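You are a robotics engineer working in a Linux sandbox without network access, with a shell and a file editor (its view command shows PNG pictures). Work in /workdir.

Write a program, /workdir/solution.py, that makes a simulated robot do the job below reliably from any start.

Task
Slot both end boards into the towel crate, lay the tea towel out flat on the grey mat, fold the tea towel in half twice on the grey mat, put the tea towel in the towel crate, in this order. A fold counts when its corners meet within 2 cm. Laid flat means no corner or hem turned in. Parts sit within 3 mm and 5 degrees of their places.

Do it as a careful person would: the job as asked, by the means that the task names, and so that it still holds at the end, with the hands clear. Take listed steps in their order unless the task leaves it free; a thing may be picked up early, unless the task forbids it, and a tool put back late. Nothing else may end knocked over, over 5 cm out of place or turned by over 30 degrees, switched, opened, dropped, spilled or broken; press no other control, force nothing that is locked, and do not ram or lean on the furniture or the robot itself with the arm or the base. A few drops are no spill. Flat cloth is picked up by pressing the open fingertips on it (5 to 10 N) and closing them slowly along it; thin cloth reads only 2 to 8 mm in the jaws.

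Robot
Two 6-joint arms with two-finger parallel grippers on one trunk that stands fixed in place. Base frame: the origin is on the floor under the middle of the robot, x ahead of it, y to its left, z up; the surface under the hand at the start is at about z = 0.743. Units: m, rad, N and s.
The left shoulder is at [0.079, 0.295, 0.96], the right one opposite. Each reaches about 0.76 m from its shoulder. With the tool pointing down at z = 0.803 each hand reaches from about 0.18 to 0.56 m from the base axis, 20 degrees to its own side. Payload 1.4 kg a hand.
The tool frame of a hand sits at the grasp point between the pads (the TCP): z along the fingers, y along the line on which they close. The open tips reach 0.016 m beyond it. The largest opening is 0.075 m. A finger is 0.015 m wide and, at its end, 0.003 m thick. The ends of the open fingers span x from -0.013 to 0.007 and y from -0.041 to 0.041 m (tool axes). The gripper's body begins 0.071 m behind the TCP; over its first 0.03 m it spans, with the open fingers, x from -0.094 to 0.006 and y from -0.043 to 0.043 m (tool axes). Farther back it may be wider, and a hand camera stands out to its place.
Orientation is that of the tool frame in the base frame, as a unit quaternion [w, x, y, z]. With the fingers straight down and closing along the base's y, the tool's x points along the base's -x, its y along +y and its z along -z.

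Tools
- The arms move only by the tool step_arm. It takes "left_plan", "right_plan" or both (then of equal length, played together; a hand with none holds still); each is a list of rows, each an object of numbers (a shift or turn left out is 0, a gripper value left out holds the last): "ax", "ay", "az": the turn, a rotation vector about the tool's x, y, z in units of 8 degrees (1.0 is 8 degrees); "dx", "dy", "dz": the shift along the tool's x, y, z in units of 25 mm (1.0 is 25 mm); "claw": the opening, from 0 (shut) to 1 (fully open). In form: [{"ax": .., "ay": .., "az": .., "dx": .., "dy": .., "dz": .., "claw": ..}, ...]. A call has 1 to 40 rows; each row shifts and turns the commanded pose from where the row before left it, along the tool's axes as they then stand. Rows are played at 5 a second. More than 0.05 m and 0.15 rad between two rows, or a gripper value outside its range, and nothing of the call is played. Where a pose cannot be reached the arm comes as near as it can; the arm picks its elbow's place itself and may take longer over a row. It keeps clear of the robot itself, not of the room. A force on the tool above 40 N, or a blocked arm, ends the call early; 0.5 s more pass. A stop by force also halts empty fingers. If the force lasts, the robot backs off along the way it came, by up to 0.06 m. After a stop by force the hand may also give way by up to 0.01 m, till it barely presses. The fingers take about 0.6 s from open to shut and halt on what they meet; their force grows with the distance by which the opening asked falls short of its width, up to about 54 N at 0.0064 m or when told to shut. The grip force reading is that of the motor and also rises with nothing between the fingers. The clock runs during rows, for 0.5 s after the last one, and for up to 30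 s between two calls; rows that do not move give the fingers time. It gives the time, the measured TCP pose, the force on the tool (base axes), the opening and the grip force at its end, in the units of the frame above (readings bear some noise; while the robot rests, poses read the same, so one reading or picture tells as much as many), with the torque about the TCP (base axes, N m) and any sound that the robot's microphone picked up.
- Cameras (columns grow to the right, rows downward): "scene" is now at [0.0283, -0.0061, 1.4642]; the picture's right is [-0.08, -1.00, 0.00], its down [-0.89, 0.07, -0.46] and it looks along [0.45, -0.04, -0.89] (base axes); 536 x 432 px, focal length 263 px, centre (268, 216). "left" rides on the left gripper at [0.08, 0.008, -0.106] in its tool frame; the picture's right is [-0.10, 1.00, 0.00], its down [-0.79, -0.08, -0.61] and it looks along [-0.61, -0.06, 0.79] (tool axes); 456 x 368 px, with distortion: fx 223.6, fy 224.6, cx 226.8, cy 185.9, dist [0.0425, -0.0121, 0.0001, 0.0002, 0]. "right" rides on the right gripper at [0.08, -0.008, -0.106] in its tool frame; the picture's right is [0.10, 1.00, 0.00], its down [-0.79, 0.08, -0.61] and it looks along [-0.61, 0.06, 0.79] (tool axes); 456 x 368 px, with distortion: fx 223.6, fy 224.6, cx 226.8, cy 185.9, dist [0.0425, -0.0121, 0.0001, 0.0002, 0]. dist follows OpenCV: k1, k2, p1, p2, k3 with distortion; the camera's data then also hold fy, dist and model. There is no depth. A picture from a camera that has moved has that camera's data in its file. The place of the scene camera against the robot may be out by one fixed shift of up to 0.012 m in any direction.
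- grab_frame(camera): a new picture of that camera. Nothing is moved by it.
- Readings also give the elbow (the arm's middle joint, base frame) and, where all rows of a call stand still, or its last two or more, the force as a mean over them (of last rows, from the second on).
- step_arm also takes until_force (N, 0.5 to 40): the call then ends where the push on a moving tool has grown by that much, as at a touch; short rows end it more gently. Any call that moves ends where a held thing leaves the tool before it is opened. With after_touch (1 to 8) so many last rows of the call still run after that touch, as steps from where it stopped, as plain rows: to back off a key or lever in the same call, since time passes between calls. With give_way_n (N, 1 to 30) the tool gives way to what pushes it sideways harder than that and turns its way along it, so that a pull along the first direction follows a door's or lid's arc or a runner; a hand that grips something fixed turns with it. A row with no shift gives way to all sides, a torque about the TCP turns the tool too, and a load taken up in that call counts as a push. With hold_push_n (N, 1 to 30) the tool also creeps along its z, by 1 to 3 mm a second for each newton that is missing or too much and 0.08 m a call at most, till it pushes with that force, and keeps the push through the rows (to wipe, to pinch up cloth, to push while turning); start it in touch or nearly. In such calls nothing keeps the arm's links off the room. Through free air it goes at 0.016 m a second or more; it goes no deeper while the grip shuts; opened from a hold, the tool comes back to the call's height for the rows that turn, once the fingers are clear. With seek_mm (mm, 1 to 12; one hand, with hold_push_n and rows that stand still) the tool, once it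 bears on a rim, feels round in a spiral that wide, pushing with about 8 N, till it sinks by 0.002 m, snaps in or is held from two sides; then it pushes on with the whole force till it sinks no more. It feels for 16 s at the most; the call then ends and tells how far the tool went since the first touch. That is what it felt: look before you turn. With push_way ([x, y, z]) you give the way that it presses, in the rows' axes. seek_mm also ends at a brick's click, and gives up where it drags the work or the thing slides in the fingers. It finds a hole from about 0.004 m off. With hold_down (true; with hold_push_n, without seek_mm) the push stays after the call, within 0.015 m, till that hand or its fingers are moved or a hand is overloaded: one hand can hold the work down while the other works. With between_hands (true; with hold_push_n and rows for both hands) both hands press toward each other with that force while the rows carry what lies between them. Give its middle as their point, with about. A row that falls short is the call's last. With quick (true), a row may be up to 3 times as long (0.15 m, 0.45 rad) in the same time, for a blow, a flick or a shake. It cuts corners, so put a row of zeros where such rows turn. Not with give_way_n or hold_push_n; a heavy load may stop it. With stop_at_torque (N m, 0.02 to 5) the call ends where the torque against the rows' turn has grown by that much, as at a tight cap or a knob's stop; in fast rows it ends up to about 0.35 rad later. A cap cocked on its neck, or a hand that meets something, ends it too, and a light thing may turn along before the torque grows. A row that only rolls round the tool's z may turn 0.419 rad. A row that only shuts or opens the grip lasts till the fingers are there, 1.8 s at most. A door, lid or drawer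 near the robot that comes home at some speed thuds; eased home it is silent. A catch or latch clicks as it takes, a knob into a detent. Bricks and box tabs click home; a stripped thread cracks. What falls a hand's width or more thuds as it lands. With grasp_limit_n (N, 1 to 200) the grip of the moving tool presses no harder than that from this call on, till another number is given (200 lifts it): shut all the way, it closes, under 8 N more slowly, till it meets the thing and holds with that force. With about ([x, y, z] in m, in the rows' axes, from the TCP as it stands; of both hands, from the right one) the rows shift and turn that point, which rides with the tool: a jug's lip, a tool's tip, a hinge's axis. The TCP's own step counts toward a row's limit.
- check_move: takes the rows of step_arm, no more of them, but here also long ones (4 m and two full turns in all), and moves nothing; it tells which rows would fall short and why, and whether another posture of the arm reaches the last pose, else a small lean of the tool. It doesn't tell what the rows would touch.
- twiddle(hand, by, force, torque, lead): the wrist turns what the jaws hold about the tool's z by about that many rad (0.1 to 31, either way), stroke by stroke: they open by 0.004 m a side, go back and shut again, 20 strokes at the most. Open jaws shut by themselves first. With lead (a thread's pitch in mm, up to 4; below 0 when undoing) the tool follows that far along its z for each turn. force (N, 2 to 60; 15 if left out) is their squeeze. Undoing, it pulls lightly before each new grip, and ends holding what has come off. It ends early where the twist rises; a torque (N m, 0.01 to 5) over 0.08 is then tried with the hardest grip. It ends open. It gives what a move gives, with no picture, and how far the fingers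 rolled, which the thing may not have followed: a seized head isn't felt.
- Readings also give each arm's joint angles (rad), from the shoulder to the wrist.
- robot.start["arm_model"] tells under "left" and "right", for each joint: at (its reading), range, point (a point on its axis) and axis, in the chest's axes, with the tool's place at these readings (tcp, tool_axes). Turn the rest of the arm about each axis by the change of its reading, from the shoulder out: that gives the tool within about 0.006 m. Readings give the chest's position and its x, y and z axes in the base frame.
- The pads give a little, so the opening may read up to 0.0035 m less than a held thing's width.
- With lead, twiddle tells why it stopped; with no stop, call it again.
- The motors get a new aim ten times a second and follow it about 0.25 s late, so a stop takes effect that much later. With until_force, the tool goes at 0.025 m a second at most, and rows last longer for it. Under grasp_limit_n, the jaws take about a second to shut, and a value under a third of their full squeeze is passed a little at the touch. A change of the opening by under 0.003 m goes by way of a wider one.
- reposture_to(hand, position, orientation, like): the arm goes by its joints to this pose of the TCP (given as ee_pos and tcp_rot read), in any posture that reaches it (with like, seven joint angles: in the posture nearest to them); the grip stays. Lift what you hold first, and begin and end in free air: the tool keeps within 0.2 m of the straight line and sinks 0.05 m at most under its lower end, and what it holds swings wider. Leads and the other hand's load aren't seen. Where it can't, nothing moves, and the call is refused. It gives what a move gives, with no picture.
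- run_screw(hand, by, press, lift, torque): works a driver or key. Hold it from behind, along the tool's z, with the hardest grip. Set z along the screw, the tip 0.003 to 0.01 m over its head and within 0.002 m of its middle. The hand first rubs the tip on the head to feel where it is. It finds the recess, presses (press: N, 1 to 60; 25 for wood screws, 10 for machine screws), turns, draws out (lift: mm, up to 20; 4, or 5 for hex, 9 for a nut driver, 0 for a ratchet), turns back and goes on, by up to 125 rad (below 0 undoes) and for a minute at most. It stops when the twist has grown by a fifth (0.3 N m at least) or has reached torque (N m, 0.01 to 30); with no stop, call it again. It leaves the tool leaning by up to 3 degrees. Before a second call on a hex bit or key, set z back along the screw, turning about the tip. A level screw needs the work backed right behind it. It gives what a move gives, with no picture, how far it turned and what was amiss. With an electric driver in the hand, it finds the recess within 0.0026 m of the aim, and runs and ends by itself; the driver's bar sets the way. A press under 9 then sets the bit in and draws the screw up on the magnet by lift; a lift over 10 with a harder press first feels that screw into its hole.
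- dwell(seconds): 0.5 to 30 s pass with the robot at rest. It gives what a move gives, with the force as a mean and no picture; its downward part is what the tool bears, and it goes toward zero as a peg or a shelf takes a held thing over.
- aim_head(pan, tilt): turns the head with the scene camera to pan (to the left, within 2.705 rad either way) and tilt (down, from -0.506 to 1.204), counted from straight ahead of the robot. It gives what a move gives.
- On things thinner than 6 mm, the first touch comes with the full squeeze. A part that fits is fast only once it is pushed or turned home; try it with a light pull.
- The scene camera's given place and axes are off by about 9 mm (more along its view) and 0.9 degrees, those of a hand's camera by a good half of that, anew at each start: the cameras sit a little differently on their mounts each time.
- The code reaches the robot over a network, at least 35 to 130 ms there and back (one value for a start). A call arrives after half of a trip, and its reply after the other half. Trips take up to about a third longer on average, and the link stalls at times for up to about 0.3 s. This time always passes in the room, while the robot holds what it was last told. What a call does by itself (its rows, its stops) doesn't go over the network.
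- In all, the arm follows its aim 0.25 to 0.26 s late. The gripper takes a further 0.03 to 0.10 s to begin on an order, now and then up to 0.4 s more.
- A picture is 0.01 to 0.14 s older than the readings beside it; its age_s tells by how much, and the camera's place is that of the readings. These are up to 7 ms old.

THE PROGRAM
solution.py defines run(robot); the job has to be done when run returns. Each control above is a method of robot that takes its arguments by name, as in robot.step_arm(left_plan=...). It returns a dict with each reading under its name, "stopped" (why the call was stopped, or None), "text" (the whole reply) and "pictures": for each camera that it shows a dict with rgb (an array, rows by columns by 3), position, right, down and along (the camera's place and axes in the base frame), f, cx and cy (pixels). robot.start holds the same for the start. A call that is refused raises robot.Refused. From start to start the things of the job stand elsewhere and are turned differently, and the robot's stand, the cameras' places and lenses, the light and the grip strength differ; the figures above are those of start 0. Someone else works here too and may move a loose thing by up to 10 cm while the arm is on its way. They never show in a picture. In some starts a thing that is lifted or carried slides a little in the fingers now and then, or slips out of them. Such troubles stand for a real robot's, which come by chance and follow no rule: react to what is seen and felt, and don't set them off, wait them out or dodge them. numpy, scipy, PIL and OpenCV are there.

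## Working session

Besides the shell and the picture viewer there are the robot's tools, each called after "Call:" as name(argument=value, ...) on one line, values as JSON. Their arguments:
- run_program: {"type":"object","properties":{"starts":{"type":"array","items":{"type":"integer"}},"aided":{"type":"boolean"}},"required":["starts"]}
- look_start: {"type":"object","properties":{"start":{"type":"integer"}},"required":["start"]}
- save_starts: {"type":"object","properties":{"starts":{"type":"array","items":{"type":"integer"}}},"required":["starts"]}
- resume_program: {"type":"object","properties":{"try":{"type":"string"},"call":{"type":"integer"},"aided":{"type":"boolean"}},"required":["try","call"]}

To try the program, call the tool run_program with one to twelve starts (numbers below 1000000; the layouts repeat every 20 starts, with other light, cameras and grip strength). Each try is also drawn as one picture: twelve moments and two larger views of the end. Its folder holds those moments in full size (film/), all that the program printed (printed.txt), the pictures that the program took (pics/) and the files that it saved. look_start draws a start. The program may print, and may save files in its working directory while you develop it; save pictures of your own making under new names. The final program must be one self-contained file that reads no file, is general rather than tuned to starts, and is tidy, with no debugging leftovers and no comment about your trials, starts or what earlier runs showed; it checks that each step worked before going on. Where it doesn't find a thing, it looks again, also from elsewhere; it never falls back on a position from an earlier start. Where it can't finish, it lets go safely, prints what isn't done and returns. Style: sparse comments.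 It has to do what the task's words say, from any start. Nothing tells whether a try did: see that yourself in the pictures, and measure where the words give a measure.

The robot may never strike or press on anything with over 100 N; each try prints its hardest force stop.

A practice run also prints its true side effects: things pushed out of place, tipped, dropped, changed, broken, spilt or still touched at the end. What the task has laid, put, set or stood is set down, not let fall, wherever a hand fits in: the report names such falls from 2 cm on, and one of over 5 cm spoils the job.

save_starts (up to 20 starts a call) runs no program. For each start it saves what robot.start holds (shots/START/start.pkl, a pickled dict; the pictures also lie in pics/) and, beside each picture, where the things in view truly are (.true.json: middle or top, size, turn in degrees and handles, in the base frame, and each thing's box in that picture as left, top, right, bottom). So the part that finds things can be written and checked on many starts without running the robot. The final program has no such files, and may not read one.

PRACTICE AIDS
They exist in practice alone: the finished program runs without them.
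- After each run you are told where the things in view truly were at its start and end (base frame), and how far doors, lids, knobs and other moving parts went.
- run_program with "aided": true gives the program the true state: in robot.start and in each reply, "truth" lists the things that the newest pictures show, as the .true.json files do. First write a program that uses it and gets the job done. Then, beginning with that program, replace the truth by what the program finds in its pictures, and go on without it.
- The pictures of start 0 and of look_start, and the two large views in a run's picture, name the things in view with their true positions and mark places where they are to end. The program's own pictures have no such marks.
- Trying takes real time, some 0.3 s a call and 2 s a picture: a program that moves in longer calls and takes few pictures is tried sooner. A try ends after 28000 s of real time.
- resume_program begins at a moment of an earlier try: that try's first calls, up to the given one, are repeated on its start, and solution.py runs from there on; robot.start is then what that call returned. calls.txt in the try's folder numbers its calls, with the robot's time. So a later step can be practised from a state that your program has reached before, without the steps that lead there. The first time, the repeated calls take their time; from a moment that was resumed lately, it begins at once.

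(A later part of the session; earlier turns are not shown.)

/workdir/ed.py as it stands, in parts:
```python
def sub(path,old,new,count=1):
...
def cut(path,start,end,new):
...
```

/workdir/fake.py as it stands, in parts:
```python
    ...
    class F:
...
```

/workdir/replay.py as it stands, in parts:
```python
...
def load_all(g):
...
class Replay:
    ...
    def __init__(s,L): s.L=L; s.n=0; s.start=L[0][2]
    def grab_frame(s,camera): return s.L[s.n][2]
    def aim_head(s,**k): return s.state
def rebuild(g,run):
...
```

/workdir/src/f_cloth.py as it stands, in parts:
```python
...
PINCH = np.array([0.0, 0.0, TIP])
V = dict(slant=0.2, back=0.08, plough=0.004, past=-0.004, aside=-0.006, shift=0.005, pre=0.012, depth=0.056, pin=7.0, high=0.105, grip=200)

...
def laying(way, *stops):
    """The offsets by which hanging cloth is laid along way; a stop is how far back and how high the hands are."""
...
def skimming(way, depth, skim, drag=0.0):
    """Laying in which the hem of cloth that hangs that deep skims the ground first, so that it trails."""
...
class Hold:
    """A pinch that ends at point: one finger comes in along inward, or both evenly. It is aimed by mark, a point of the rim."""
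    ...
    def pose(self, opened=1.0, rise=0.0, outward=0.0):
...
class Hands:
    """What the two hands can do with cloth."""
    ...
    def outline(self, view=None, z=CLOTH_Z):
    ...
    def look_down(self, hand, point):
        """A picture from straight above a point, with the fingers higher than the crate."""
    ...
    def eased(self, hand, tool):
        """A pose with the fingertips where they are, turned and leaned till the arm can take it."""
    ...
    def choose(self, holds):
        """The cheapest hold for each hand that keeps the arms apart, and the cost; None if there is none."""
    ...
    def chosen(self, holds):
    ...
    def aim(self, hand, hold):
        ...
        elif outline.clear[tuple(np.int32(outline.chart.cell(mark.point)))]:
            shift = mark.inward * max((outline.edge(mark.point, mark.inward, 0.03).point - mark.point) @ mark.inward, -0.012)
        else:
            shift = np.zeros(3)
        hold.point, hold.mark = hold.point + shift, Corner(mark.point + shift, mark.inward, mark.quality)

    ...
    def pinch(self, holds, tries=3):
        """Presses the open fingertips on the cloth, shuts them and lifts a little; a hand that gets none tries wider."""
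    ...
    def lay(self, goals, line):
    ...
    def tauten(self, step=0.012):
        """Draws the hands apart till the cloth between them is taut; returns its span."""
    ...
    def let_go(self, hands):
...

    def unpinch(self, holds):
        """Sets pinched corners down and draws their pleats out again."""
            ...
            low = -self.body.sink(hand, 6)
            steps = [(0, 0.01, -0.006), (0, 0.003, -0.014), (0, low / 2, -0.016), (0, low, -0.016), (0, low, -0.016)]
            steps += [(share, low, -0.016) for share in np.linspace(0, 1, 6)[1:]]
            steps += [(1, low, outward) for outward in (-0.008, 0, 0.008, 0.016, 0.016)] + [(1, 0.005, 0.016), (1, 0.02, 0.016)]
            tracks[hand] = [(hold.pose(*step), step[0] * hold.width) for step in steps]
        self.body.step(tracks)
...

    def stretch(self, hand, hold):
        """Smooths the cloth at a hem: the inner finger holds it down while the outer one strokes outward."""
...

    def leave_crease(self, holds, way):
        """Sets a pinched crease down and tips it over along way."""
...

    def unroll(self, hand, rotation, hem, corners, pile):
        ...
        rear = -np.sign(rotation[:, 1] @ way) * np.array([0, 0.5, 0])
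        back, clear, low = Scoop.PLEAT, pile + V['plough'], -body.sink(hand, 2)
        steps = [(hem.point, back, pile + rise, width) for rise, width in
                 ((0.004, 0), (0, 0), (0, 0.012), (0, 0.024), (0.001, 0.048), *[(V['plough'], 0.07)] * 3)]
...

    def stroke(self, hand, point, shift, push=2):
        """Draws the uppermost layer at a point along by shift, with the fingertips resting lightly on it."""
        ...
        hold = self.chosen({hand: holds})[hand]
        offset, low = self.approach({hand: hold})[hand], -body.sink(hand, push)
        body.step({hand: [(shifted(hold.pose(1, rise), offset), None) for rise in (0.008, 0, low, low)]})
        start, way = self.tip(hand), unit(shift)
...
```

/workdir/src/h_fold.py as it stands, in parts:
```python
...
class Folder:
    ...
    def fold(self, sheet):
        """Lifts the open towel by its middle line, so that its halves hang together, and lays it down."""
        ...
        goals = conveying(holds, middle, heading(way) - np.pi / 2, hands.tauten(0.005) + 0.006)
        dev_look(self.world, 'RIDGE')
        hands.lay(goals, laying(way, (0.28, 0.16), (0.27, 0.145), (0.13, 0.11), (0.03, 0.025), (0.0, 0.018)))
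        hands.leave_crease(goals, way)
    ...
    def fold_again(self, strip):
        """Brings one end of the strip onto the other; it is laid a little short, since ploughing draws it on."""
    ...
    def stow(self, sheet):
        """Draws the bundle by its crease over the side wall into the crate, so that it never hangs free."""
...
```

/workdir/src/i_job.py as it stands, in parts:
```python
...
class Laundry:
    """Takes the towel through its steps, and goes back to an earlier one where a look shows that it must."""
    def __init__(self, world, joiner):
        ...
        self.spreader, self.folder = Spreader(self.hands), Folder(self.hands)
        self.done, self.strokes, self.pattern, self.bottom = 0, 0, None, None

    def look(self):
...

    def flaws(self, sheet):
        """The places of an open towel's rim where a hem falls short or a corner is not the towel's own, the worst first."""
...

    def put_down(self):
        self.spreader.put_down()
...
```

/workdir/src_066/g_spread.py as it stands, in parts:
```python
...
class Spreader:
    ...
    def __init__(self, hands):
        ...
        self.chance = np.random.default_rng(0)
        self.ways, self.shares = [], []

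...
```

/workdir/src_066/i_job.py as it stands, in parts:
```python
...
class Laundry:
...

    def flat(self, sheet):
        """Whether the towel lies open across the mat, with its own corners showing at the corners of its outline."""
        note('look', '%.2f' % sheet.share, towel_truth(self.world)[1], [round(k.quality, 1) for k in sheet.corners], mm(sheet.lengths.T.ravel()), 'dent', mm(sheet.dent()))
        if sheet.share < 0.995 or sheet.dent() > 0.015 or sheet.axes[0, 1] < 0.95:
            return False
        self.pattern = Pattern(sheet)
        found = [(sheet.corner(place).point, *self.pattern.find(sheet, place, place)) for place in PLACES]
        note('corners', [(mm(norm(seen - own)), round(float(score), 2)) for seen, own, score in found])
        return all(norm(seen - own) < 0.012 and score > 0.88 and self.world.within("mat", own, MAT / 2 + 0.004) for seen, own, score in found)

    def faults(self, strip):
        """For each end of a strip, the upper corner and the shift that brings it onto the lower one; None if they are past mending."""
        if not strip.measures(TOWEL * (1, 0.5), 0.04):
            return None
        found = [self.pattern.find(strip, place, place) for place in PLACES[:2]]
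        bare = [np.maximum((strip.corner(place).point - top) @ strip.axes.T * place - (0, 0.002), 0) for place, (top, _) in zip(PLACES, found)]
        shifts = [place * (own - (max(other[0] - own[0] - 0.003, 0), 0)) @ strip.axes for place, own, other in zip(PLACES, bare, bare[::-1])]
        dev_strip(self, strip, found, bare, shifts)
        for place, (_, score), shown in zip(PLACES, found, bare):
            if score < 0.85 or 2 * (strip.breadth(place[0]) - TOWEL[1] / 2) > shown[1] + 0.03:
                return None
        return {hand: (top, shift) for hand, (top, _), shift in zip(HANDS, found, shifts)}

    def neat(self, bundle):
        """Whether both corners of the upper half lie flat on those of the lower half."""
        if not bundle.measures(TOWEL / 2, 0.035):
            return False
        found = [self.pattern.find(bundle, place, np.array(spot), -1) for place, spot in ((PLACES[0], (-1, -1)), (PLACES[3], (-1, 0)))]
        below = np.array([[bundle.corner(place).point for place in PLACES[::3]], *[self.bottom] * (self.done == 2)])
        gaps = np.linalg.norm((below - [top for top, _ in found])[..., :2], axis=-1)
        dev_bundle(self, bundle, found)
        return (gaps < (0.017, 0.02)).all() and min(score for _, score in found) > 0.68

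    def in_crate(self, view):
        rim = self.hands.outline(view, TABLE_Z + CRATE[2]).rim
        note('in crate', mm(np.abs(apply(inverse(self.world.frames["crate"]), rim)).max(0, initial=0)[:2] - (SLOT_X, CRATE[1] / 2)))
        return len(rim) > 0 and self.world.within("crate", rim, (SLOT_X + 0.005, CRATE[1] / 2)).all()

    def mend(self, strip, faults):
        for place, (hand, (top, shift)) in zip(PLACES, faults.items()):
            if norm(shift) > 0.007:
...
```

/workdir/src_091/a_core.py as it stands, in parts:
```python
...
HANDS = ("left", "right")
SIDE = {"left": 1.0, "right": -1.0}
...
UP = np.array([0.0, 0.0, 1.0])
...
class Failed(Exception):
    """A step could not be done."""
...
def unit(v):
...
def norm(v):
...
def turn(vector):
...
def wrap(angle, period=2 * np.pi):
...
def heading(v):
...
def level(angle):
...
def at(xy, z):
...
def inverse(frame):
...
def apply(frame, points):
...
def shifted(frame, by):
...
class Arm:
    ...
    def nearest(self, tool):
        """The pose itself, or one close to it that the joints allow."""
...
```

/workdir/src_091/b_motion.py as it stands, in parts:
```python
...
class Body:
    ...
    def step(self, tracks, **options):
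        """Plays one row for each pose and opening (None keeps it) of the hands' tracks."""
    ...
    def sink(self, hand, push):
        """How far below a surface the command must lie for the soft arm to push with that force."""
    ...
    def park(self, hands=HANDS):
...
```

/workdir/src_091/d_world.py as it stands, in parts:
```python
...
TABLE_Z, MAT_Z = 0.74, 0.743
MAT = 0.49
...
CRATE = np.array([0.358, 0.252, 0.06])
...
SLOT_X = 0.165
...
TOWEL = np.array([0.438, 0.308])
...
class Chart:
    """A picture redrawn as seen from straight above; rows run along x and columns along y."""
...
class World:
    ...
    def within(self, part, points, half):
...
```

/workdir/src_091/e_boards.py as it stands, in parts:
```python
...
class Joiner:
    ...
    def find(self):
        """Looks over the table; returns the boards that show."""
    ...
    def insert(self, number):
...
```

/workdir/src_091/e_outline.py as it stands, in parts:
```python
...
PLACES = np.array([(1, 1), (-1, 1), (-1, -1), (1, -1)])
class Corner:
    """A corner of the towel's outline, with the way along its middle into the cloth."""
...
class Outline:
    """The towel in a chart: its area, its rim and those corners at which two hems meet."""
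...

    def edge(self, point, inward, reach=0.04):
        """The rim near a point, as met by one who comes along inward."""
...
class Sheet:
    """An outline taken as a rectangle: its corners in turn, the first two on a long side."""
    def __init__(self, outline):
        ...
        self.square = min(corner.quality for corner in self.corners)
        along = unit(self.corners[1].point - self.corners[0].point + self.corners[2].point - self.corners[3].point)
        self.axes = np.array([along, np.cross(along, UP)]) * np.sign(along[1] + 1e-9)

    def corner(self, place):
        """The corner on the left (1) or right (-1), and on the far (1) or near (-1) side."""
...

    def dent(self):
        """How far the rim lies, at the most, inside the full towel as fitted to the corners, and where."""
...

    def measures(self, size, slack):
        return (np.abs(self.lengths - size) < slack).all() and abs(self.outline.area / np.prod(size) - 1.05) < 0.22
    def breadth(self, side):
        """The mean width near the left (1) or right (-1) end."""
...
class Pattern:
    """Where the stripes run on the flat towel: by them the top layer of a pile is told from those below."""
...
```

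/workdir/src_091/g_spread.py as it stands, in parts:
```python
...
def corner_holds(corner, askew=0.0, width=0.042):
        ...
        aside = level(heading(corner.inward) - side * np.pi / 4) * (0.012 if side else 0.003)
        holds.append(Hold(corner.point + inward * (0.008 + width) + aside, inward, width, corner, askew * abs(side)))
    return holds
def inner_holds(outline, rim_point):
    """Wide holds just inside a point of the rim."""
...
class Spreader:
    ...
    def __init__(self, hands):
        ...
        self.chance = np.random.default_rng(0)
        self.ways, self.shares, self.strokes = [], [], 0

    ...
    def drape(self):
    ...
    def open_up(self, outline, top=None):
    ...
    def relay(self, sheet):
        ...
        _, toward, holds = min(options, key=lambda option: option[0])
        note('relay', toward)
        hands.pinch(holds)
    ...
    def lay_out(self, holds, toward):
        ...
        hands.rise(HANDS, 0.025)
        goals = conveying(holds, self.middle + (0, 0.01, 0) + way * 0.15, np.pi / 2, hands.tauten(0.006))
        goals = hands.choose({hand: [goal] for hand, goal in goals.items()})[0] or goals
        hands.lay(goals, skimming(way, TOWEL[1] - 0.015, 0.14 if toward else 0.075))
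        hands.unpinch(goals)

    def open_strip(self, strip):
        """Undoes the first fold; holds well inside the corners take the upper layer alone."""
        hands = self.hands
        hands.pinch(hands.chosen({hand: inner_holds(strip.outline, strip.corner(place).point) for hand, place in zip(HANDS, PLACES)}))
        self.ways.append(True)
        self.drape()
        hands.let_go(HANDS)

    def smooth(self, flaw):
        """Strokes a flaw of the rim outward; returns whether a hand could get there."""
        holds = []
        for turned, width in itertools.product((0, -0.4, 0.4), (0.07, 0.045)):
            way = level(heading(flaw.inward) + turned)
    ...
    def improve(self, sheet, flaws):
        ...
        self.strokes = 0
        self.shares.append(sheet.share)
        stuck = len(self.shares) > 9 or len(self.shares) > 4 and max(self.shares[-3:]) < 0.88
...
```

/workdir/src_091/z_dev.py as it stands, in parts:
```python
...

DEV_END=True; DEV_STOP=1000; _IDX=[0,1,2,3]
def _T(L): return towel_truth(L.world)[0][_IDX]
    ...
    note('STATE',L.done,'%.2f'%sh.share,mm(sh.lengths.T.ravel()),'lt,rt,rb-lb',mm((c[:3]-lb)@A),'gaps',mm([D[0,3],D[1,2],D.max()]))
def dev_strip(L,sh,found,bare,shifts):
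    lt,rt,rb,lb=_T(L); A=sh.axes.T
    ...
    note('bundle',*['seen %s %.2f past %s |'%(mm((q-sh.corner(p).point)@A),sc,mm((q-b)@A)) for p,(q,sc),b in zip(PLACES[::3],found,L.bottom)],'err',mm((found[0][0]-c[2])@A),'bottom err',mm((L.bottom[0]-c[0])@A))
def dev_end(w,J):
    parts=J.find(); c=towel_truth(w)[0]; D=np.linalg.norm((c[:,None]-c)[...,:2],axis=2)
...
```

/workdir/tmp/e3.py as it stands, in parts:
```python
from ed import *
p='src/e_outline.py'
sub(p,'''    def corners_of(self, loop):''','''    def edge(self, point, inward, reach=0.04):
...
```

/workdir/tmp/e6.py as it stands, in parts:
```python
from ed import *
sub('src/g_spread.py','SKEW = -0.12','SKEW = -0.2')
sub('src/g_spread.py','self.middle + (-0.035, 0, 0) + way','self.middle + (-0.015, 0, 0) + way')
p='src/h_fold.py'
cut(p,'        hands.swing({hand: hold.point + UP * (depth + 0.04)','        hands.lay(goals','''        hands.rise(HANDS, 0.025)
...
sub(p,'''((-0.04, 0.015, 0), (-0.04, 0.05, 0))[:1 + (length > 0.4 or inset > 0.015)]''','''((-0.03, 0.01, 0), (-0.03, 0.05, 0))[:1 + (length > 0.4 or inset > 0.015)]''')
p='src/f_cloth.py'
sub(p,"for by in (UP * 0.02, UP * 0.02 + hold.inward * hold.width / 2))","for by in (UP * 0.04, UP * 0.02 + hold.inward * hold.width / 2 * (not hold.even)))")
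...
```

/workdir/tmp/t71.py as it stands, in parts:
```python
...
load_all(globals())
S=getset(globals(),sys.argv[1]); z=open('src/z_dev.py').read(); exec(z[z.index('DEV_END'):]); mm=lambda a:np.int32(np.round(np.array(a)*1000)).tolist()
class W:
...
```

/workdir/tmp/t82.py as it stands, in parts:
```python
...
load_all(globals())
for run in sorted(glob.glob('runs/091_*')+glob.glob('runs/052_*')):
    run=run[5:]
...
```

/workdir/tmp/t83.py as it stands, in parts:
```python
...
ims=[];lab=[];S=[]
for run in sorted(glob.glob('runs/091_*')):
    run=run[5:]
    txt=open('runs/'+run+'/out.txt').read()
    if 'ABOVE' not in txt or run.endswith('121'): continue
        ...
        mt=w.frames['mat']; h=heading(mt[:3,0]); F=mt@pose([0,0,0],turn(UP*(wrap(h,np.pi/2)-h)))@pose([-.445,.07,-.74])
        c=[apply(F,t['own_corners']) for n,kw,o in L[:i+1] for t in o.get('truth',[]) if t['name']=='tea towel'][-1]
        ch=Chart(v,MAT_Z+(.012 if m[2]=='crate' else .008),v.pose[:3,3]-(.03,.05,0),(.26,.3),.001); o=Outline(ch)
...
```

View /workdir/tmp/v.png

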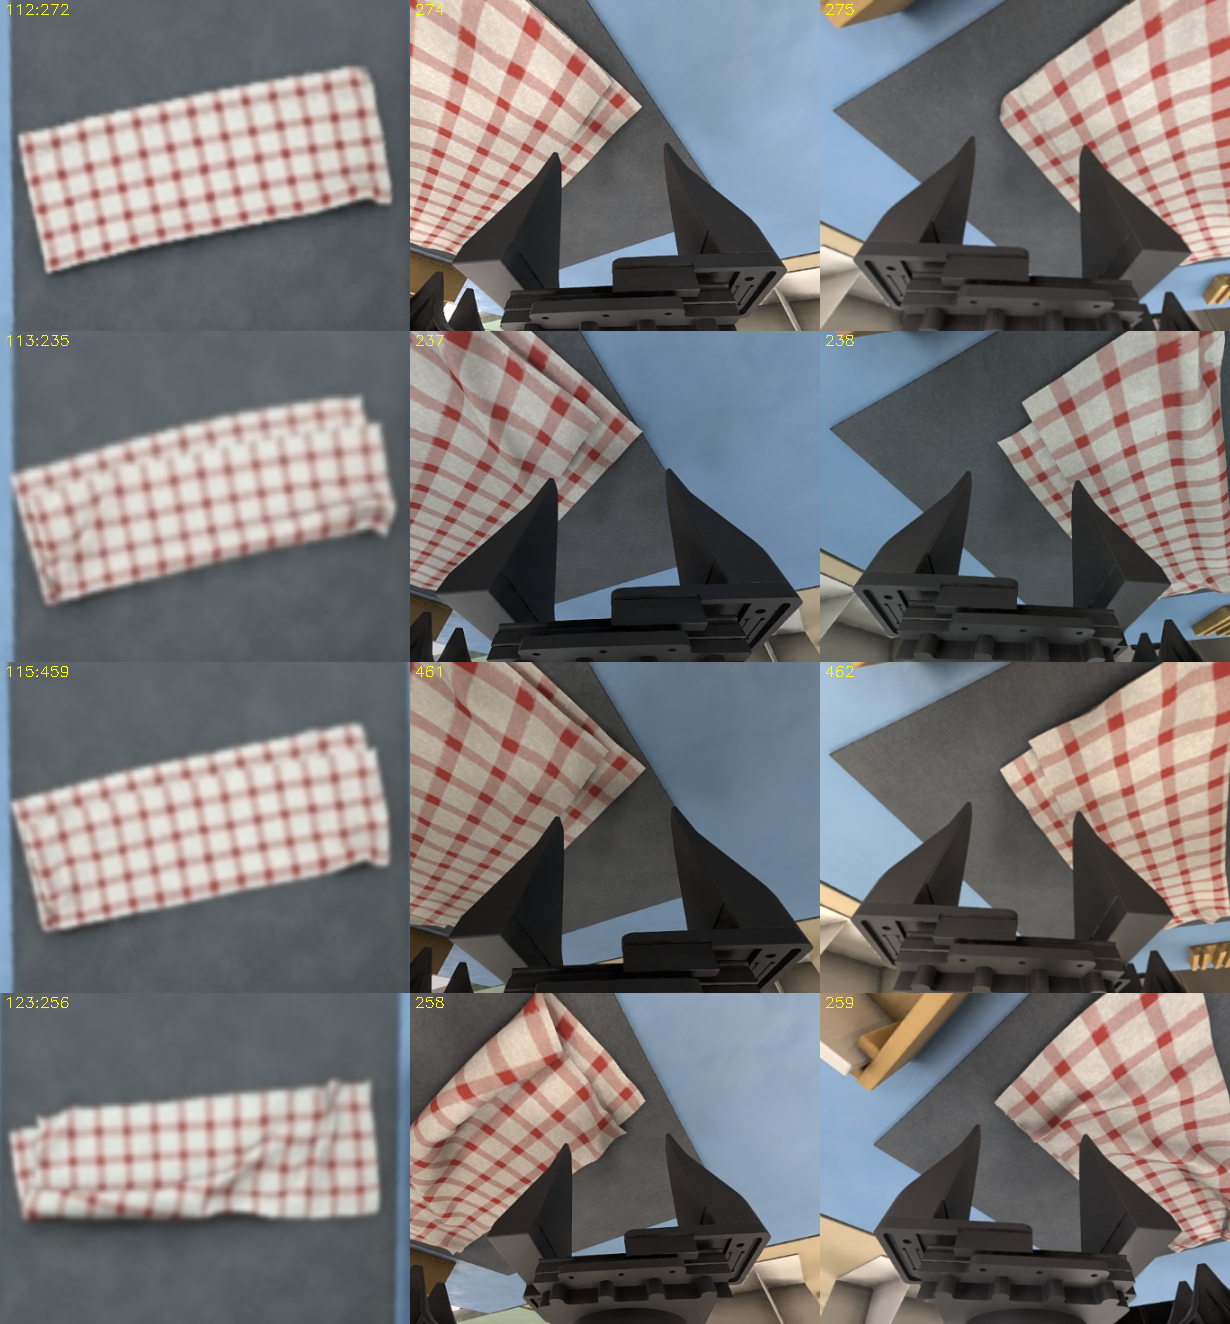

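```bash
cd /workdir && cat > tmp/t85.py <<'E'
from replay import *
import re
load_all(globals()); note=lambda *a:None
S=[]
for run in sorted(glob.glob('runs/091_*')+glob.glob('runs/052_*')):
    run=run[5:]
    if run.endswith('121'): continue
    txt=open('runs/'+run+'/out.txt').read()
    fl=[int(m[1]) for m in re.finditer(r'\[(\d+) \d+s\] FLAT',txt)]
    if not fl: continue
    L,b,w,goto=rebuild(globals(),run)
    def T(i):
        m=w.frames['mat']; h=heading(m[:3,0]); F=m@pose([0,0,0],turn(UP*(wrap(h,np.pi/2)-h)))@pose([-.445,.07,-.74])
        for n,kw,o in L[:i+1][::-1]:
            for t in o.get('truth',[]):
                if t['name']=='tea towel': return apply(F,t['own_corners'])
    H=Hands(w)
    for a,z in zip(fl,fl[1:]+[len(L)]):
        v0=goto(a); sh=Sheet(H.outline(v0)); P=Pattern(sh); idx=[int((T(a)@(p@sh.axes)).argmax()) for p in PLACES]; k=0
        for i in range(a+1,z):
            if L[i][0]!='grab_frame' or L[i][1]['camera']!='scene': continue
            v=goto(i)
            try: sh=Sheet(H.outline(v,MAT_Z+.004))
            except Failed: continue
            if not sh.measures(TOWEL*(1,.5),.04):
                if k: break
                continue
            c=T(i)[idx]; S.append(dict(run=run,i=i,k=k,sheet=sh,P=P,c=c)); k+=1
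rows=[]
for s in S:
    sh,P,(lt,rt,rb,lb)=s['sheet'],s['P'],s['c']; A=sh.axes.T
    f=[P.find(sh,p,p) for p in PLACES[:2]]
    rows.append((max(norm((lt-lb)[:2]),norm((rt-rb)[:2])),s['run'][1:3]+'_'+s['run'][-3:],s['i'],s['k'],mm([(lb-lt)@A*PLACES[0],(rb-rt)@A*PLACES[1]]),'seen',mm([(sh.corner(p).point-q)@A*p for p,(q,_) in zip(PLACES,f)]),'%.2f'%min(x[1] for x in f),mm(sh.lengths.T.ravel()),mm([sh.breadth(1),sh.breadth(-1)]),'q',[int(10*sh.corner(p).quality) for p in PLACES]))
for r in sorted(rows): print(mm(r[0]),*[str(x).replace(' ','') for x in r[1:]])
print([np.round(s['P'].phases,1).tolist() for s in S if s['k']==0])
E
./py tmp/t85.py
```

```text
4 91_122 299 0 [[-1,-4],[1,-2]] seen [[-1,1],[-1,2]] 0.97 [437,435,160,160] [162,165] q [8,8,8,8]
4 52_101 284 0 [[3,3],[-1,-4]] seen [[3,2],[-2,2]] 0.97 [434,440,166,145] [159,161] q [9,8,4,4]
4 52_103 438 0 [[-3,-3],[3,-2]] seen [[-2,-2],[3,-2]] 0.94 [426,442,157,160] [160,160] q [8,7,7,7]
4 52_108 401 0 [[3,-3],[-4,-1]] seen [[2,4],[-6,5]] 0.97 [435,437,157,155] [157,158] q [8,8,7,9]
6 91_119 220 0 [[-3,-5],[5,-1]] seen [[-1,7],[1,4]] 0.97 [435,440,161,163] [163,164] q [9,8,7,8]
6 52_102 192 0 [[5,-2],[-6,-1]] seen [[4,3],[-1,7]] 0.97 [435,445,166,155] [161,163] q [5,8,5,8]
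6 52_102 301 0 [[-2,-3],[3,5]] seen [[-1,7],[1,5]] 0.95 [437,439,163,162] [164,164] q [8,8,6,9]
6 52_108 274 0 [[3,-5],[-2,-3]] seen [[2,2],[0,3]] 0.97 [435,441,160,158] [161,161] q [8,9,6,8]
6 52_107 204 0 [[6,-3],[-3,2]] seen [[4,1],[-6,0]] 0.96 [435,442,163,155] [161,160] q [7,7,5,8]
7 91_114 364 0 [[-3,-4],[7,-1]] seen [[0,2],[0,5]] 0.95 [440,439,160,158] [162,157] q [8,7,3,9]
7 91_114 219 0 [[-3,-5],[7,0]] seen [[1,8],[1,5]] 0.97 [442,439,157,160] [161,161] q [8,9,6,8]
7 91_115 266 3 [[-3,2],[6,4]] seen [[-3,5],[4,2]] 0.96 [440,438,165,162] [165,165] q [8,8,7,8]
7 91_122 427 0 [[-1,-7],[-2,2]] seen [[2,-3],[-1,0]] 0.97 [436,440,158,157] [160,161] q [8,8,8,7]
8 52_110 397 0 [[-4,-8],[1,-1]] seen [[-1,4],[0,0]] 0.97 [438,442,157,165] [162,162] q [9,8,8,8]
10 52_111 396 0 [[-3,-10],[3,1]] seen [[0,4],[1,0]] 0.96 [437,440,161,160] [163,166] q [7,7,7,9]
10 91_123 242 1 [[5,9],[3,7]] seen [[3,15],[22,5]] 0.96 [424,431,165,141] [157,162] q [7,9,5,0]
11 52_101 488 0 [[3,-1],[-9,-6]] seen [[3,-2],[6,7]] 0.96 [437,450,171,155] [163,166] q [8,6,6,8]
11 52_100 254 0 [[6,1],[-10,-5]] seen [[7,1],[-1,5]] 0.96 [436,445,166,149] [159,161] q [7,7,5,7]
11 91_120 532 1 [[11,-1],[-1,3]] seen [[8,7],[-2,13]] 0.97 [435,438,166,163] [164,163] q [6,9,3,7]
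12 52_101 497 1 [[5,-2],[-9,-8]] seen [[5,-2],[1,3]] 0.96 [438,446,162,154] [162,163] q [7,9,8,8]
15 91_113 450 2 [[0,7],[11,10]] seen [[-1,13],[3,2]] 0.96 [444,433,161,165] [164,161] q [8,8,6,8]
20 52_104 216 0 [[9,-18],[-6,-4]] seen [[1,1],[-4,6]] 0.97 [433,436,162,154] [155,159] q [4,6,8,9]
20 52_111 514 0 [[9,-18],[-9,-1]] seen [[1,2],[-2,6]] 0.97 [436,436,163,157] [159,161] q [0,8,8,6]
20 91_118 270 1 [[-12,16],[16,0]] seen [[16,12],[10,1]] 0.97 [432,432,155,160] [162,164] q [0,5,6,8]
20 91_120 327 2 [[-17,-11],[4,4]] seen [[0,1],[3,5]] 0.93 [436,441,168,163] [165,165] q [5,8,7,8]
21 52_103 214 0 [[9,-19],[-7,-3]] seen [[-3,3],[-1,5]] 0.98 [429,437,159,159] [158,157] q [1,9,1,6]
22 91_113 436 1 [[0,8],[11,20]] seen [[0,12],[3,19]] 0.96 [445,435,162,164] [160,159] q [8,8,3,6]
23 91_112 478 1 [[-3,14],[20,13]] seen [[-3,15],[5,3]] 0.93 [437,427,164,157] [159,161] q [4,9,7,7]
23 91_112 486 2 [[10,11],[20,13]] seen [[9,14],[5,3]] 0.94 [439,429,163,163] [159,161] q [8,9,7,5]
23 91_112 494 3 [[11,8],[20,13]] seen [[15,13],[5,3]] 0.94 [439,432,164,166] [159,161] q [9,9,7,4]
24 91_118 289 3 [[-22,11],[18,-10]] seen [[-4,0],[-3,3]] 0.95 [430,429,157,147] [164,160] q [1,0,7,8]
26 91_115 258 2 [[-9,24],[6,4]] seen [[-6,25],[2,3]] 0.96 [444,433,166,154] [161,165] q [2,8,7,6]
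28 91_120 518 0 [[15,-1],[-17,23]] seen [[12,2],[-7,18]] 0.95 [434,443,158,150] [164,156] q [5,1,2,6]
30 91_120 313 1 [[-28,11],[14,6]] seen [[6,20],[13,4]] 0.91 [439,424,163,163] [162,165] q [0,8,7,7]
30 91_112 470 0 [[-14,27],[20,12]] seen [[-8,32],[6,3]] 0.92 [432,430,165,175] [161,161] q [0,9,6,6]
31 91_123 230 0 [[-8,30],[12,-3]] seen [[-2,-2],[11,1]] 0.92 [433,435,160,178] [166,161] q [2,4,6,4]
31 91_118 277 2 [[-23,11],[29,-11]] seen [[-2,-2],[20,-8]] 0.94 [422,450,142,147] [162,159] q [1,0,6,7]
32 91_118 258 0 [[-16,27],[16,6]] seen [[16,19],[13,-1]] 0.93 [428,433,153,157] [161,165] q [0,6,8,5]
33 91_116 225 0 [[-11,31],[10,-4]] seen [[-2,-4],[7,1]] 0.91 [434,431,161,173] [162,158] q [2,8,5,8]
34 52_107 341 0 [[-14,-5],[31,-13]] seen [[-5,0],[-4,-4]] 0.96 [434,431,159,162] [158,167] q [7,0,4,4]
34 91_112 272 0 [[-1,34],[-7,24]] seen [[4,-5],[-4,-7]] 0.96 [430,435,171,173] [170,168] q [8,5,1,8]
34 91_115 459 0 [[10,32],[-9,33]] seen [[-2,-1],[-3,-1]] 0.93 [431,434,178,165] [172,175] q [8,4,4,7]
35 91_120 300 0 [[-31,17],[16,6]] seen [[8,21],[11,1]] 0.86 [434,426,163,169] [164,164] q [0,9,8,8]
38 91_113 422 0 [[-6,28],[12,37]] seen [[-8,38],[5,22]] 0.94 [435,437,161,182] [174,167] q [6,6,8,7]
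40 91_113 235 0 [[15,32],[-14,38]] seen [[0,-5],[-4,-8]] 0.89 [430,435,169,167] [170,172] q [7,0,1,3]
44 52_109 350 0 [[-9,-1],[-6,-44]] seen [[-1,-1],[-4,-2]] 0.97 [431,434,172,156] [157,171] q [7,5,7,7]
47 91_115 244 1 [[-20,42],[18,2]] seen [[11,40],[18,-1]] 0.97 [445,435,159,174] [170,165] q [1,6,6,6]
52 91_115 230 0 [[-23,46],[18,2]] seen [[12,42],[14,-4]] 0.96 [437,431,158,176] [175,165] q [2,6,7,5]
56 52_111 308 0 [[21,-52],[-25,-1]] seen [[2,0],[-2,6]] 0.95 [431,438,165,156] [166,160] q [7,8,4,6]
64 52_102 462 0 [[8,-36],[-41,-50]] seen [[-2,4],[-4,4]] 0.95 [422,430,162,171] [171,161] q [6,5,3,3]
[[0.7, -1.3], [1.2, -1.4], [-1.1, 0.4], [0.8, -0.8], [0.4, 1.0], [1.2, -0.6], [1.1, -1.0], [-1.2, -1.6], [1.0, -1.1], [1.0, -1.3], [-1.7, -1.2], [0.9, 0.5], [1.2, -1.3], [0.8, -1.4], [0.7, 0.3], [1.2, -0.9], [0.7, 0.6], [1.1, -1.0], [1.8, -1.2], [1.7, 0.8], [1.1, -1.4], [0.8, 0.8], [1.0, 1.2], [0.8, 0.6], [1.0, 0.7], [0.5, -0.6], [1.0, -1.2], [0.6, 1.1], [0.7, 0.9], [0.9, 0.5], [1.3, -0.3], [0.9, 0.6], [-0.9, -1.3], [1.1, -0.9]]
```

```bash
cd /workdir && cat > tmp/e.py <<'E'
from ed import *
# outline
sub('src/e_outline.py','''        along = unit(self.corners[1].point - self.corners[0].point + self.corners[2].point - self.corners[3].point)
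''','''        self.size, along = np.linalg.norm(box[1:3] - box[:2], axis=1), at(unit(box[1] - box[0]), 0)
''')
cut('src/e_outline.py','''    def dent(self):''','''    def measures(''','''    def outmost(self, way):
        return self.outline.points[(self.outline.points @ (way @ self.axes)).argmax()]

    def dent(self):
        """How far the rim lies, at the most, inside the full towel as fitted to the corners."""
        corners = np.array([self.corner(place).point for place in PLACES])
        spin = np.angle((corners[:, :2] @ (1, 1j)) @ ((PLACES * TOWEL) @ (-1j, 1)))
        offsets = (self.outline.rim - corners.mean(0)) @ np.array([level(spin + np.pi / 2), level(spin)]).T
        return (TOWEL / 2 - np.abs(offsets)).min(1).max()

''')
# cloth
cut('src/f_cloth.py','''    def stretch(self, hand, hold):''','''    def leave_crease(''','')
sub('src/f_cloth.py','''            shift = mark.inward * max((outline.edge(mark.point, mark.inward, 0.03).point - mark.point) @ mark.inward, -0.012)
''','''            shift = outline.edge(outline.nearest(mark.point), mark.inward, 0.03).point - mark.point
            shift -= mark.inward * min(shift @ mark.inward + 0.012, 0)
''')
sub('src/f_cloth.py','''        hold.point, hold.mark = hold.point + shift, Corner(mark.point + shift, mark.inward, mark.quality)''','''        hold.point, hold.mark = hold.point + at(shift, 0), Corner(mark.point + shift, mark.inward, mark.quality)''')
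sub('src/e_outline.py','''    def edge(self, point, inward, reach=0.04):''','''    def nearest(self, point):
        gaps = np.linalg.norm((self.points - point)[:, :2], axis=1)
        if gaps.min(initial=1) > 0.035:
            raise Failed("the towel is no longer where it was seen")
        return self.points[gaps.argmin()]

    def edge(self, point, inward, reach=0.04):''')
sub('src/f_cloth.py','shift=0.005,','shift=0.008, arrive=0.018, retreat=0.0, inset=0.011, askew=0, taut=0.0, drag=0.016,')
sub('src/f_cloth.py','''    def unpinch(self, holds):''','''    def unpinch(self, holds, way):''')
sub('src/f_cloth.py','''            steps = [(0, 0.01, -0.006), (0, 0.003, -0.014), (0, low / 2''','''            steps = [(0, 0.01, -0.006)] * (V['arrive'] < 0.02) + [(0, 0.003, -0.014), (0, low / 2''')
sub('src/f_cloth.py','''            steps += [(1, low, outward) for outward in (-0.008, 0, 0.008, 0.016, 0.016)] + [(1, 0.005, 0.016), (1, 0.02, 0.016)]
            tracks[hand] = [(hold.pose(*step), step[0] * hold.width) for step in steps]''','''            steps += [(1, low, outward) for outward in (*np.linspace(-0.008, V['drag'], 5), V['drag'])] + [(1, 0.005, V['drag']), (1, 0.02, V['drag'])]
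            settle = [(0.02 + V['retreat'] * share, V['inset'] * share, 0.005 + (V['arrive'] - 0.005) * (1 - share)) for share in (0.25, 0.5, 0.75, 1, 1)]
            settle += list(np.linspace(settle[-1], (0.005, 0.005, 0.005), 4)[1:])
            tracks[hand] = [(self.eased(hand, shifted(hold.pose(0, rise), -back * way - (0, SIDE[hand] * inset, 0))), 0) for back, inset, rise in settle * (V['arrive'] > 0.02)]
            tracks[hand] += [(hold.pose(*step), step[0] * hold.width) for step in steps]''')
sub('src/f_cloth.py','''shift, push=2):''','''shift):''')
sub('src/f_cloth.py','''-body.sink(hand, push)
        body.step({hand: [(shifted(hold.pose(1, rise)''','''-body.sink(hand, 2)
        body.step({hand: [(shifted(hold.pose(1, rise)''')
# spread
sub('src/g_spread.py','''askew * abs(side)))''','''askew * (abs(side) if not V['askew'] else 3 * (abs(inward[1]) < 0.9))))''')
sub('src/g_spread.py','''np.pi / 2, hands.tauten(0.006))''','''np.pi / 2, hands.tauten(0.006) + V['taut'])''')
sub('src/g_spread.py','''        hands.lay(goals, skimming(way, TOWEL[1] - 0.015, 0.14 if toward else 0.075))
        hands.unpinch(goals)''','''        line = skimming(way, TOWEL[1] - 0.015, 0.14 if toward else 0.075)
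        if V['arrive'] > 0.02:
            line = line[:4] + laying(way, (0.273, 0.263), (0.075, 0.075), (0.02, V['arrive']))
        hands.lay(goals, line)
        hands.unpinch(goals, way)''')
sub('src/g_spread.py','''        note('relay', toward)''','''        note('relay', toward, dict(V))''')
cut('src/g_spread.py','''    def open_strip(self, strip):''','''        self.shares.append(sheet.share)''','''    def open_strip(self, strip):
        """Undoes the first fold; holds well inside the corners take the upper layer alone."""
        hands = self.hands
        hands.pinch(hands.chosen({hand: [Hold(strip.corner(place).point - place * (0.06, 0.058) @ strip.axes, strip.axes[0], 0.045, even=True)]
                                  for hand, place in zip(HANDS, PLACES)}))
        self.ways.append(True)
        self.drape()
        hands.let_go(HANDS)

    def improve(self, sheet):
        """Lays a towel that is mostly open anew as long as that leads anywhere, or else begins from one corner."""
''')
sub('src/g_spread.py','''self.ways, self.shares, self.strokes = [], [], 0''','''self.ways, self.shares = [], []''')
sub('src/h_fold.py','''        dev_look(self.world, 'RIDGE')
''','')
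# job
sub('src/i_job.py','''self.done, self.strokes, self.pattern, self.bottom = 0, 0, None, None''','''self.done, self.strokes, self.lenience, self.pattern, self.bottom = 0, 0, 0, None, None''')
cut('src/i_job.py','''    def flaws(self, sheet):''','''    def put_down(self):''','''    def flat(self, sheet):
        """Whether the towel lies across the mat with all its hems and corners out."""
        note('look', '%.2f' % sheet.share, towel_truth(self.world)[1], [round(k.quality, 1) for k in sheet.corners], mm(sheet.lengths.T.ravel()), 'dent', mm(sheet.dent()))
        if sheet.share < 0.995 or sheet.axes[0, 1] < 0.95 or not self.world.within("mat", sheet.outline.rim, MAT / 2 + 0.007).all():
            return False
        self.pattern = Pattern(sheet)
        found = [self.pattern.find(sheet, place, place) for place in PLACES]
        note('flaws', [(mm(norm(sheet.corner(place).point - own)), round(float(score), 2)) for place, (own, score) in zip(PLACES, found)])
        return sheet.dent() < 0.013 and all(norm(sheet.corner(place).point - own) < 0.012 and score > 0.88 for place, (own, score) in zip(PLACES, found))

    def even(self, strip):
        """Whether the halves of a strip cover each other: where the lower falls short, the strip is too broad or a corner blunt."""
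        slack = 0.001 * self.lenience
        if not strip.measures(TOWEL * (1, 0.51), 0.012 + 2 * slack):
            return False
        found = [self.pattern.find(strip, place, place) for place in PLACES[:2]]
        self.bottom = [found[0][0], strip.corner(PLACES[3]).point]
        dev_strip(self, strip, found)
        return all(norm(strip.corner(place).point - top) < 0.009 + slack and strip.breadth(place[0]) < TOWEL[1] / 2 + 0.0115 + slack
                   and score > 0.935 - 0.02 * self.lenience and strip.corner(place).quality > 0.5 - 0.15 * self.lenience
                   for place, (top, score) in zip(PLACES, found))

    def misfit(self, bundle, bottom=None):
        """The widest gap between a bundle's corners, with the place and shift of a stroke that narrows it."""
        if (np.abs(bundle.size - TOWEL / 2) > 0.045).any() or bundle.axes[0, 1] < 0.8:
            return np.inf, None, None
        found = []
        for number, (place, spot) in enumerate(zip(PLACES[::3], np.array([(-1, -1), (-1, 0)]))):
            (top, score), outmost = self.pattern.find(bundle, place, spot, -1), bundle.outmost(place * (1, 0.5))
            below = at(bottom[number], top[2]) if bottom else outmost
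            dev_bundle(self, bundle, number, top, score, outmost, below)
            widest = max(norm(a - b) for a, b in itertools.combinations((top, outmost, below), 2)) if score > 0.85 else np.inf
            found.append((widest, top - 0.04 * place @ bundle.axes, below - top + (below - outmost) / 2))
        return max(found, key=lambda fault: fault[0])

    def in_crate(self, view):
        rim = self.hands.outline(view, TABLE_Z + CRATE[2]).rim
        note('in crate', mm(np.abs(apply(inverse(self.world.frames["crate"]), rim)).max(0, initial=0)[:2] - (SLOT_X, CRATE[1] / 2)))
        return len(rim) > 0 and self.world.within("crate", rim, (SLOT_X + 0.005, CRATE[1] / 2)).all()

    def evened(self, hand, measure, enough):
        """Strokes a bundle's top layer till its corners meet; returns whether they do."""
        for strokes in range(5):
            widest, place, shift = measure()
            if widest < enough + 0.001 * strokes or widest > 0.06 or strokes == 4:
                return widest < 0.018
            self.hands.stroke(hand, place, shift)

    def evened_on_mat(self):
        return self.evened("left", lambda: self.misfit(self.sheet(self.look(), 4), self.bottom), 0.015)

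    def evened_in_crate(self, centre):
        def measure():
            above = self.hands.look_down("right", centre + (0.03, 0.05, 0))
            return self.misfit(Sheet(Outline(Chart(above, MAT_Z + 0.012, centre, 0.36, 0.001))))

        return self.evened("right", measure, 0.008)

    def advance(self):
        """Does the next thing that is due; True once the folded towel lies in the crate."""
        view = self.look()
        dev_state(self, view)
        sheet = self.sheet(view, max(2 * self.done, 1))
        if self.done == 0 and self.flat(sheet):
            dev_flat(self, sheet)
            self.done, self.spreader = 1, Spreader(self.hands)
            self.folder.fold(sheet)
        elif self.done == 0:
            self.spreader.improve(sheet)
        elif self.done < 3 and sheet.measures(TOWEL * (1, 0.5), 0.06):
            self.from_strip(sheet)
        elif self.done == 1:
            self.done = 0
        elif not self.in_crate(view):
            self.from_bundle()
        elif self.evened_in_crate(sheet.centre) and dev_done(self):
            return True
        else:
            self.undo()
        return False

    def from_strip(self, strip):
        if self.even(strip):
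            self.done = 2
            self.folder.fold_again(strip)
        else:
            note('OPEN STRIP')
            self.done, self.lenience = 0, min(self.lenience + 1, 4)
            self.spreader.open_strip(strip)

    def from_bundle(self):
        if self.evened_on_mat():
            self.done, self.bottom = 3, None
            self.folder.stow(self.sheet(self.look(), 4))
        else:
            self.undo()

    def undo(self):
        self.done, sheet = 0, self.sheet(self.look(), 4)
        note('UNDO')
        if sheet.measures(TOWEL / 2, 0.05):
            self.spreader.open_up(sheet.outline, self.pattern.find(sheet, PLACES[0], PLACES[2], -1)[0])

''')
cut('src/z_dev.py','def dev_strip(','def dev_end(','''def dev_strip(L,sh,found):
    lt,rt,rb,lb=_T(L); A=sh.axes.T
    note('strip',*['true %s seen %s %.2f B %d q %.1f |'%(mm((b-t)@A*p),mm((sh.corner(p).point-q)@A*p),sc,mm(sh.breadth(p[0])),sh.corner(p).quality) for p,t,b,(q,sc) in zip(PLACES,(lt,rt),(lb,rb),found)])
def spread(c): return mm(np.linalg.norm((c[:,None]-c)[...,:2],axis=2).max()),mm(np.linalg.norm(c[:,None]-c,axis=2).max())
def dev_bundle(L,sh,n,top,sc,out,below):
    c=_T(L); A=sh.axes.T
    note('bundle',L.done,n,'top',mm((top-below)@A),'%.2f'%sc,'out',mm((out-below)@A),*(['err',mm((top-c[2])@A),'lt,rt,rb',mm((c[:3]-c[3])@A),'spread',*spread(c)] if n==0 else [mm(sh.size)]))
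def dev_done(L):
    note('DONE',*spread(_T(L))); return DEV_END
''')
E
python3 -c "import sys;sys.path.insert(0,'.');exec(open('tmp/e.py').read())"; cat ed.py; cat tmp/t78.py; cat tmp/t76.py | head -60; sed -n '/def advance/,$p' src/e_boards.py
```

```text
def sub(path,old,new,count=1):
    s=open(path).read()
    assert s.count(old)>=1,(path,old[:60])
    assert count!=1 or s.count(old)==1,(path,'many',old[:60])
    open(path,'w').write(s.replace(old,new))
def cut(path,start,end,new):
    s=open(path).read(); i=s.index(start); j=len(s) if end is None else s.index(end,i+1)
    open(path,'w').write(s[:i]+new+s[j:])
exec(open('tmp/t76.py').read())
b.park(); F.fold(fo((0,.01),(.308,.438))); b.park(); print('again'); F.fold_again(fo(c,(.154,.438),th)); b.park()
print('strip'); S.open_strip(fo(c,(.154,.438),th)); b.park(); print('stow'); F.stow(B); b.park()
C=fo(w.frames['crate'][:3,3]-m,(.154,.219)); H.look_down('right',C.centre+(.03,.05,0)); h=H.choose({'right':inner_holds(C.outline,C.corner(PLACES[0]).point)})[0]; print(h and h['right'].inward); H.pinch(h)
from fake import *
load_all(globals()); note=lambda *a:None; towel_truth=lambda w:(np.zeros((4,3)),0); nearest_corner=lambda *a:''
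L,b,w,goto,R=fake_world(globals(),sys.argv[1]); m=w.frames['mat'][:3,3]; J=Joiner(w)
for p,s in zip(BOARDS,J.slots()): w.frames[p]=shifted(s,UP*(BOARD[2]/2-SEAT))
La=Laundry(w,J); H,S,F=La.hands,La.spreader,La.folder; H.aim=lambda *a:None; H.tauten=lambda *a:H.span(); H.scoop=H.gather
fo=lambda c,*a:Sheet(fake_outline(globals(),w,m[:2]+c[:2],*a))
def dev_look(w,t,*a): pass
th=V['slant']; A=level(th); l=level(th+np.pi/2); c=A*(.077-V['back'])+(0,.012,0); R.held=.003; B=fo(c+.11*l,(.154,.219),th)
    def advance(self):
        """Does the next thing that is due; True once both boards sit in the crate."""
        parts, slots = self.find(), self.slots()
        free = [number for number, slot in enumerate(slots) if not any(self.seated(part, slot) for part in parts)]
        loose = [part for part in parts if not any(self.seated(part, slot) for slot in slots)]
        note('boards', [mm(self.world.frames[part][:3, 3]) for part in parts], free, truth_of('end board'))
        if not free:
            return True
        if not loose:
            raise Failed("no loose board is to be seen")
        part = min(loose, key=lambda part: self.world.frames[part][1, 3] - self.world.frames[part][0, 3])
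        place = self.world.frames[part]
        hold = self.grip_for("right", place, [SLOTTING_GRIP])
        if hold:
            self.take("right", part, *hold)
            self.insert(free[0])
            return False
        for hand in HANDS:
            grips = [grip for grip in CARRYING_GRIPS if self.grip_for(hand, self.spot(), [grip])]
            hold = self.grip_for(hand, place, grips if upright(place) else [FACE_GRIP])
            if hold:
                self.take(hand, part, *hold)
                if not upright(place):
                    self.hand_over()
                self.set_down()
                return False
        raise Failed(f"the {part} is out of reach")

    def put_down(self):
        try:
            if self.hand and self.body.width(self.hand) > 0.003:
                self.body.park([OTHER[self.hand]])
                self.set_down()
        finally:
            self.hand = None
```

```bash
cd /workdir && cat > tmp/e.py <<'E'
from ed import *
sub('src/i_job.py','''self.done, self.strokes, self.lenience,''','''self.done, self.mishaps, self.lenience,''')
sub('src/i_job.py','''    def evened(self, hand, measure, enough):''','''    def evened(self, measure, enough):''')
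sub('src/i_job.py','''self.hands.stroke(hand, place, shift)''','''self.hands.stroke(HANDS[int(place[1] < 0)], place, shift)''')
sub('src/i_job.py','''self.evened("left", lambda''','''self.evened(lambda''')
sub('src/i_job.py','''self.evened("right", measure''','''self.evened(measure''')
sub('src/i_job.py','''        elif not self.in_crate(view):
            self.from_bundle()
        elif self.evened_in_crate(sheet.centre) and dev_done(self):
            return True
        else:
            self.undo()
        return False''','''        elif self.on_mat(sheet, 0.03):
            self.from_bundle()
        elif self.done == 3 and self.in_crate(view) and self.evened_in_crate(sheet.centre) and dev_done(self):
            return True
        else:
            self.undo()
        self.mishaps = 0
        return False''')
sub('src/i_job.py','''not self.world.within("mat", sheet.outline.rim, MAT / 2 + 0.007).all():''','''not self.on_mat(sheet, 0.007):''')
sub('src/i_job.py','''    def flat(self, sheet):''','''    def on_mat(self, sheet, slack):
        return self.world.within("mat", sheet.outline.rim, MAT / 2 + slack).all()

    def flat(self, sheet):''')
sub('src/i_job.py','''    def put_down(self):
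        self.spreader.put_down()''','''    def put_down(self):
        self.mishaps += 1
        if self.mishaps > 2:
            self.done = 0
        self.spreader.put_down()''')
E
python3 -c "import sys;sys.path.insert(0,'.');exec(open('tmp/e.py').read())"
cat > tmp/x10.py <<'E'

_RNG=[]
def pick(*a):
    if not _RNG: _RNG.append(np.random.default_rng(seed()))
    return a[_RNG[0].integers(len(a))]
_relay=Spreader.relay
def relay(S,sh):
    V.update(arrive=pick(.018,.04,.04,.06,.06),retreat=pick(0,.02),inset=pick(.005,.02),askew=pick(0,0,1),taut=pick(0,.007),drag=pick(.004,.022))
    if SPY.time<640 and sh.share>.9: S.shares=[]; S.ways=pick([],[],[],[False]*3)
    try: _relay(S,sh)
    finally: V['askew']=0
Spreader.relay=relay
_flat=Laundry.flat
def flat(L,sh):
    r=_flat(L,sh); note('isflat',r); return r and SPY.time>600
Laundry.flat=flat
E
sed -i 's/DEV_STOP=1000/DEV_STOP=900/' src/z_dev.py
cat > tmp/t78.py <<'E'
exec(open('tmp/t76.py').read())
for a,t in ((0,[]),(1,[]),(0,[False]*3),(1,[False]*3)):
    V.update(askew=a,arrive=.06,retreat=.02,inset=.02,drag=.022); S.ways=t; b.park(); note=lambda *a:print(*[str(x)[:200] for x in a[:2]]); S.relay(fo((0,.01),(.308,.438)))
V['askew']=0; note=lambda *a:None
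b.park(); F.fold(fo((0,.01),(.308,.438))); b.park(); print('again'); F.fold_again(fo(c,(.154,.438),th)); b.park()
print('strip'); S.open_strip(fo(c,(.154,.438),th)); b.park(); print('stow')
for p in PLACES[::3]: H.stroke('left',B.corner(p).point-.04*p@B.axes,np.array([0,.02,0]))
b.park(); F.stow(B); b.park()
C=fo(w.frames['crate'][:3,3]-m,(.154,.219)); H.look_down('right',C.centre+(.03,.05,0))
for p in PLACES[::3]: H.stroke('right',at(C.corner(p).point-(.06,.04)*p@C.axes,.755),np.array([0,.02,0]))
h=H.choose({'right':inner_holds(C.outline,C.corner(PLACES[0]).point)})[0]; print(h and h['right'].inward); H.pinch(h)
E
./py tmp/t78.py 018_start1
```

```text
relay False
  tight pinch relay right [ 0.562 -0.25   0.732] [ 0.34   0.227 -0.   ]
  tight pinch relay right [ 0.561 -0.248  0.732] [ 0.348  0.225 -0.002]
pinch {'left': ([563, 129], -135, 0.042, 0.97, '', 0.003), 'right': ([563, -233], 135, 0.042, 0.97, '', 0.003)}
relay False
pinch {'left': ([588, 116], -90, 0.042, 0.97, '', 0.003), 'right': ([588, -220], 90, 0.042, 0.97, '', 0.003)}
relay True
pinch {'left': ([331, 129], -45, 0.042, 0.97, '', 0.003), 'right': ([331, -233], 45, 0.042, 0.97, '', 0.003)}
relay True
pinch {'left': ([306, 116], -90, 0.042, 0.97, '', 0.003), 'right': ([306, -220], 90, 0.042, 0.97, '', 0.003)}
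again
strip
stow
[-1.     -0.0016  0.    ]
```

```bash
cd /workdir && cat > tmp/t86.py <<'E'
from replay import *
import re
load_all(globals()); note=lambda *a:None; towel_truth=lambda w:(0,0); dev_strip=lambda *a:None
def dev_bundle(L,sh,n,top,sc,out,below):
    A=sh.axes.T; c=T(i)[idx]
    print('  top',mm((top-below)@A),'%.2f'%sc,'out',mm((out-below)@A),*(['err',mm((top-c[2])@A),mm((c[:3]-c[3])@A)] if n==0 else [mm(sh.size)]),end='')
for run in sorted(glob.glob('runs/091_*')):
    run=run[5:]
    txt=open('runs/'+run+'/out.txt').read()
    if 'ABOVE' not in txt or run.endswith('121'): continue
    L,b,w,goto=rebuild(globals(),run); La=Laundry(w,None)
    def T(i):
        m=w.frames['mat']; h=heading(m[:3,0]); F=m@pose([0,0,0],turn(UP*(wrap(h,np.pi/2)-h)))@pose([-.445,.07,-.74])
        for n,kw,o in L[:i+1][::-1]:
            for t in o.get('truth',[]):
                if t['name']=='tea towel': return apply(F,t['own_corners'])
    for m in re.finditer(r'\[(\d+) \d+s\] (FLAT|STATE 1|STATE 2|ABOVE crate)',txt):
        i=int(m[1]); v=goto(i)
        if m[2]=='FLAT': sh=La.sheet(v,1); La.flat(sh) or print('notflat'); idx=[int((T(i)@(p@sh.axes)).argmax()) for p in PLACES]
        elif m[2]=='STATE 1': La.lenience=9; La.even(La.sheet(v,2))
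        else:
            print(run[-3:],i,m[2][:1],end='')
            r=La.misfit(La.sheet(v,4),La.bottom) if m[2]=='STATE 2' else La.misfit(Sheet(Outline(Chart(v,MAT_Z+.012,v.pose[:3,3]-(.03,.05,0),.36,.001))))
            print(' =>',round(r[0]*1000,0))
E
./py tmp/t86.py | tr -d ','
```

```text
Traceback (most recent call last):
  File "/workdir/tmp/t86.py", line 11, in <module>
    L,b,w,goto=rebuild(globals(),run); La=Laundry(w,None)
                                          ~~~~~~~^^^^^^^^
  File "src/i_job.py", line 13, in __init__
    self.spreader, self.folder = Spreader(self.hands), Folder(self.hands)
                                 ~~~~~~~~^^^^^^^^^^^^
  File "src/g_spread.py", line 34, in __init__
    self.middle = self.world.frames["mat"][:3, 3] + (0, 0.005, 0)
                  ~~~~~~~~~~~~~~~~~^^^^^^^
KeyError: 'mat'
```

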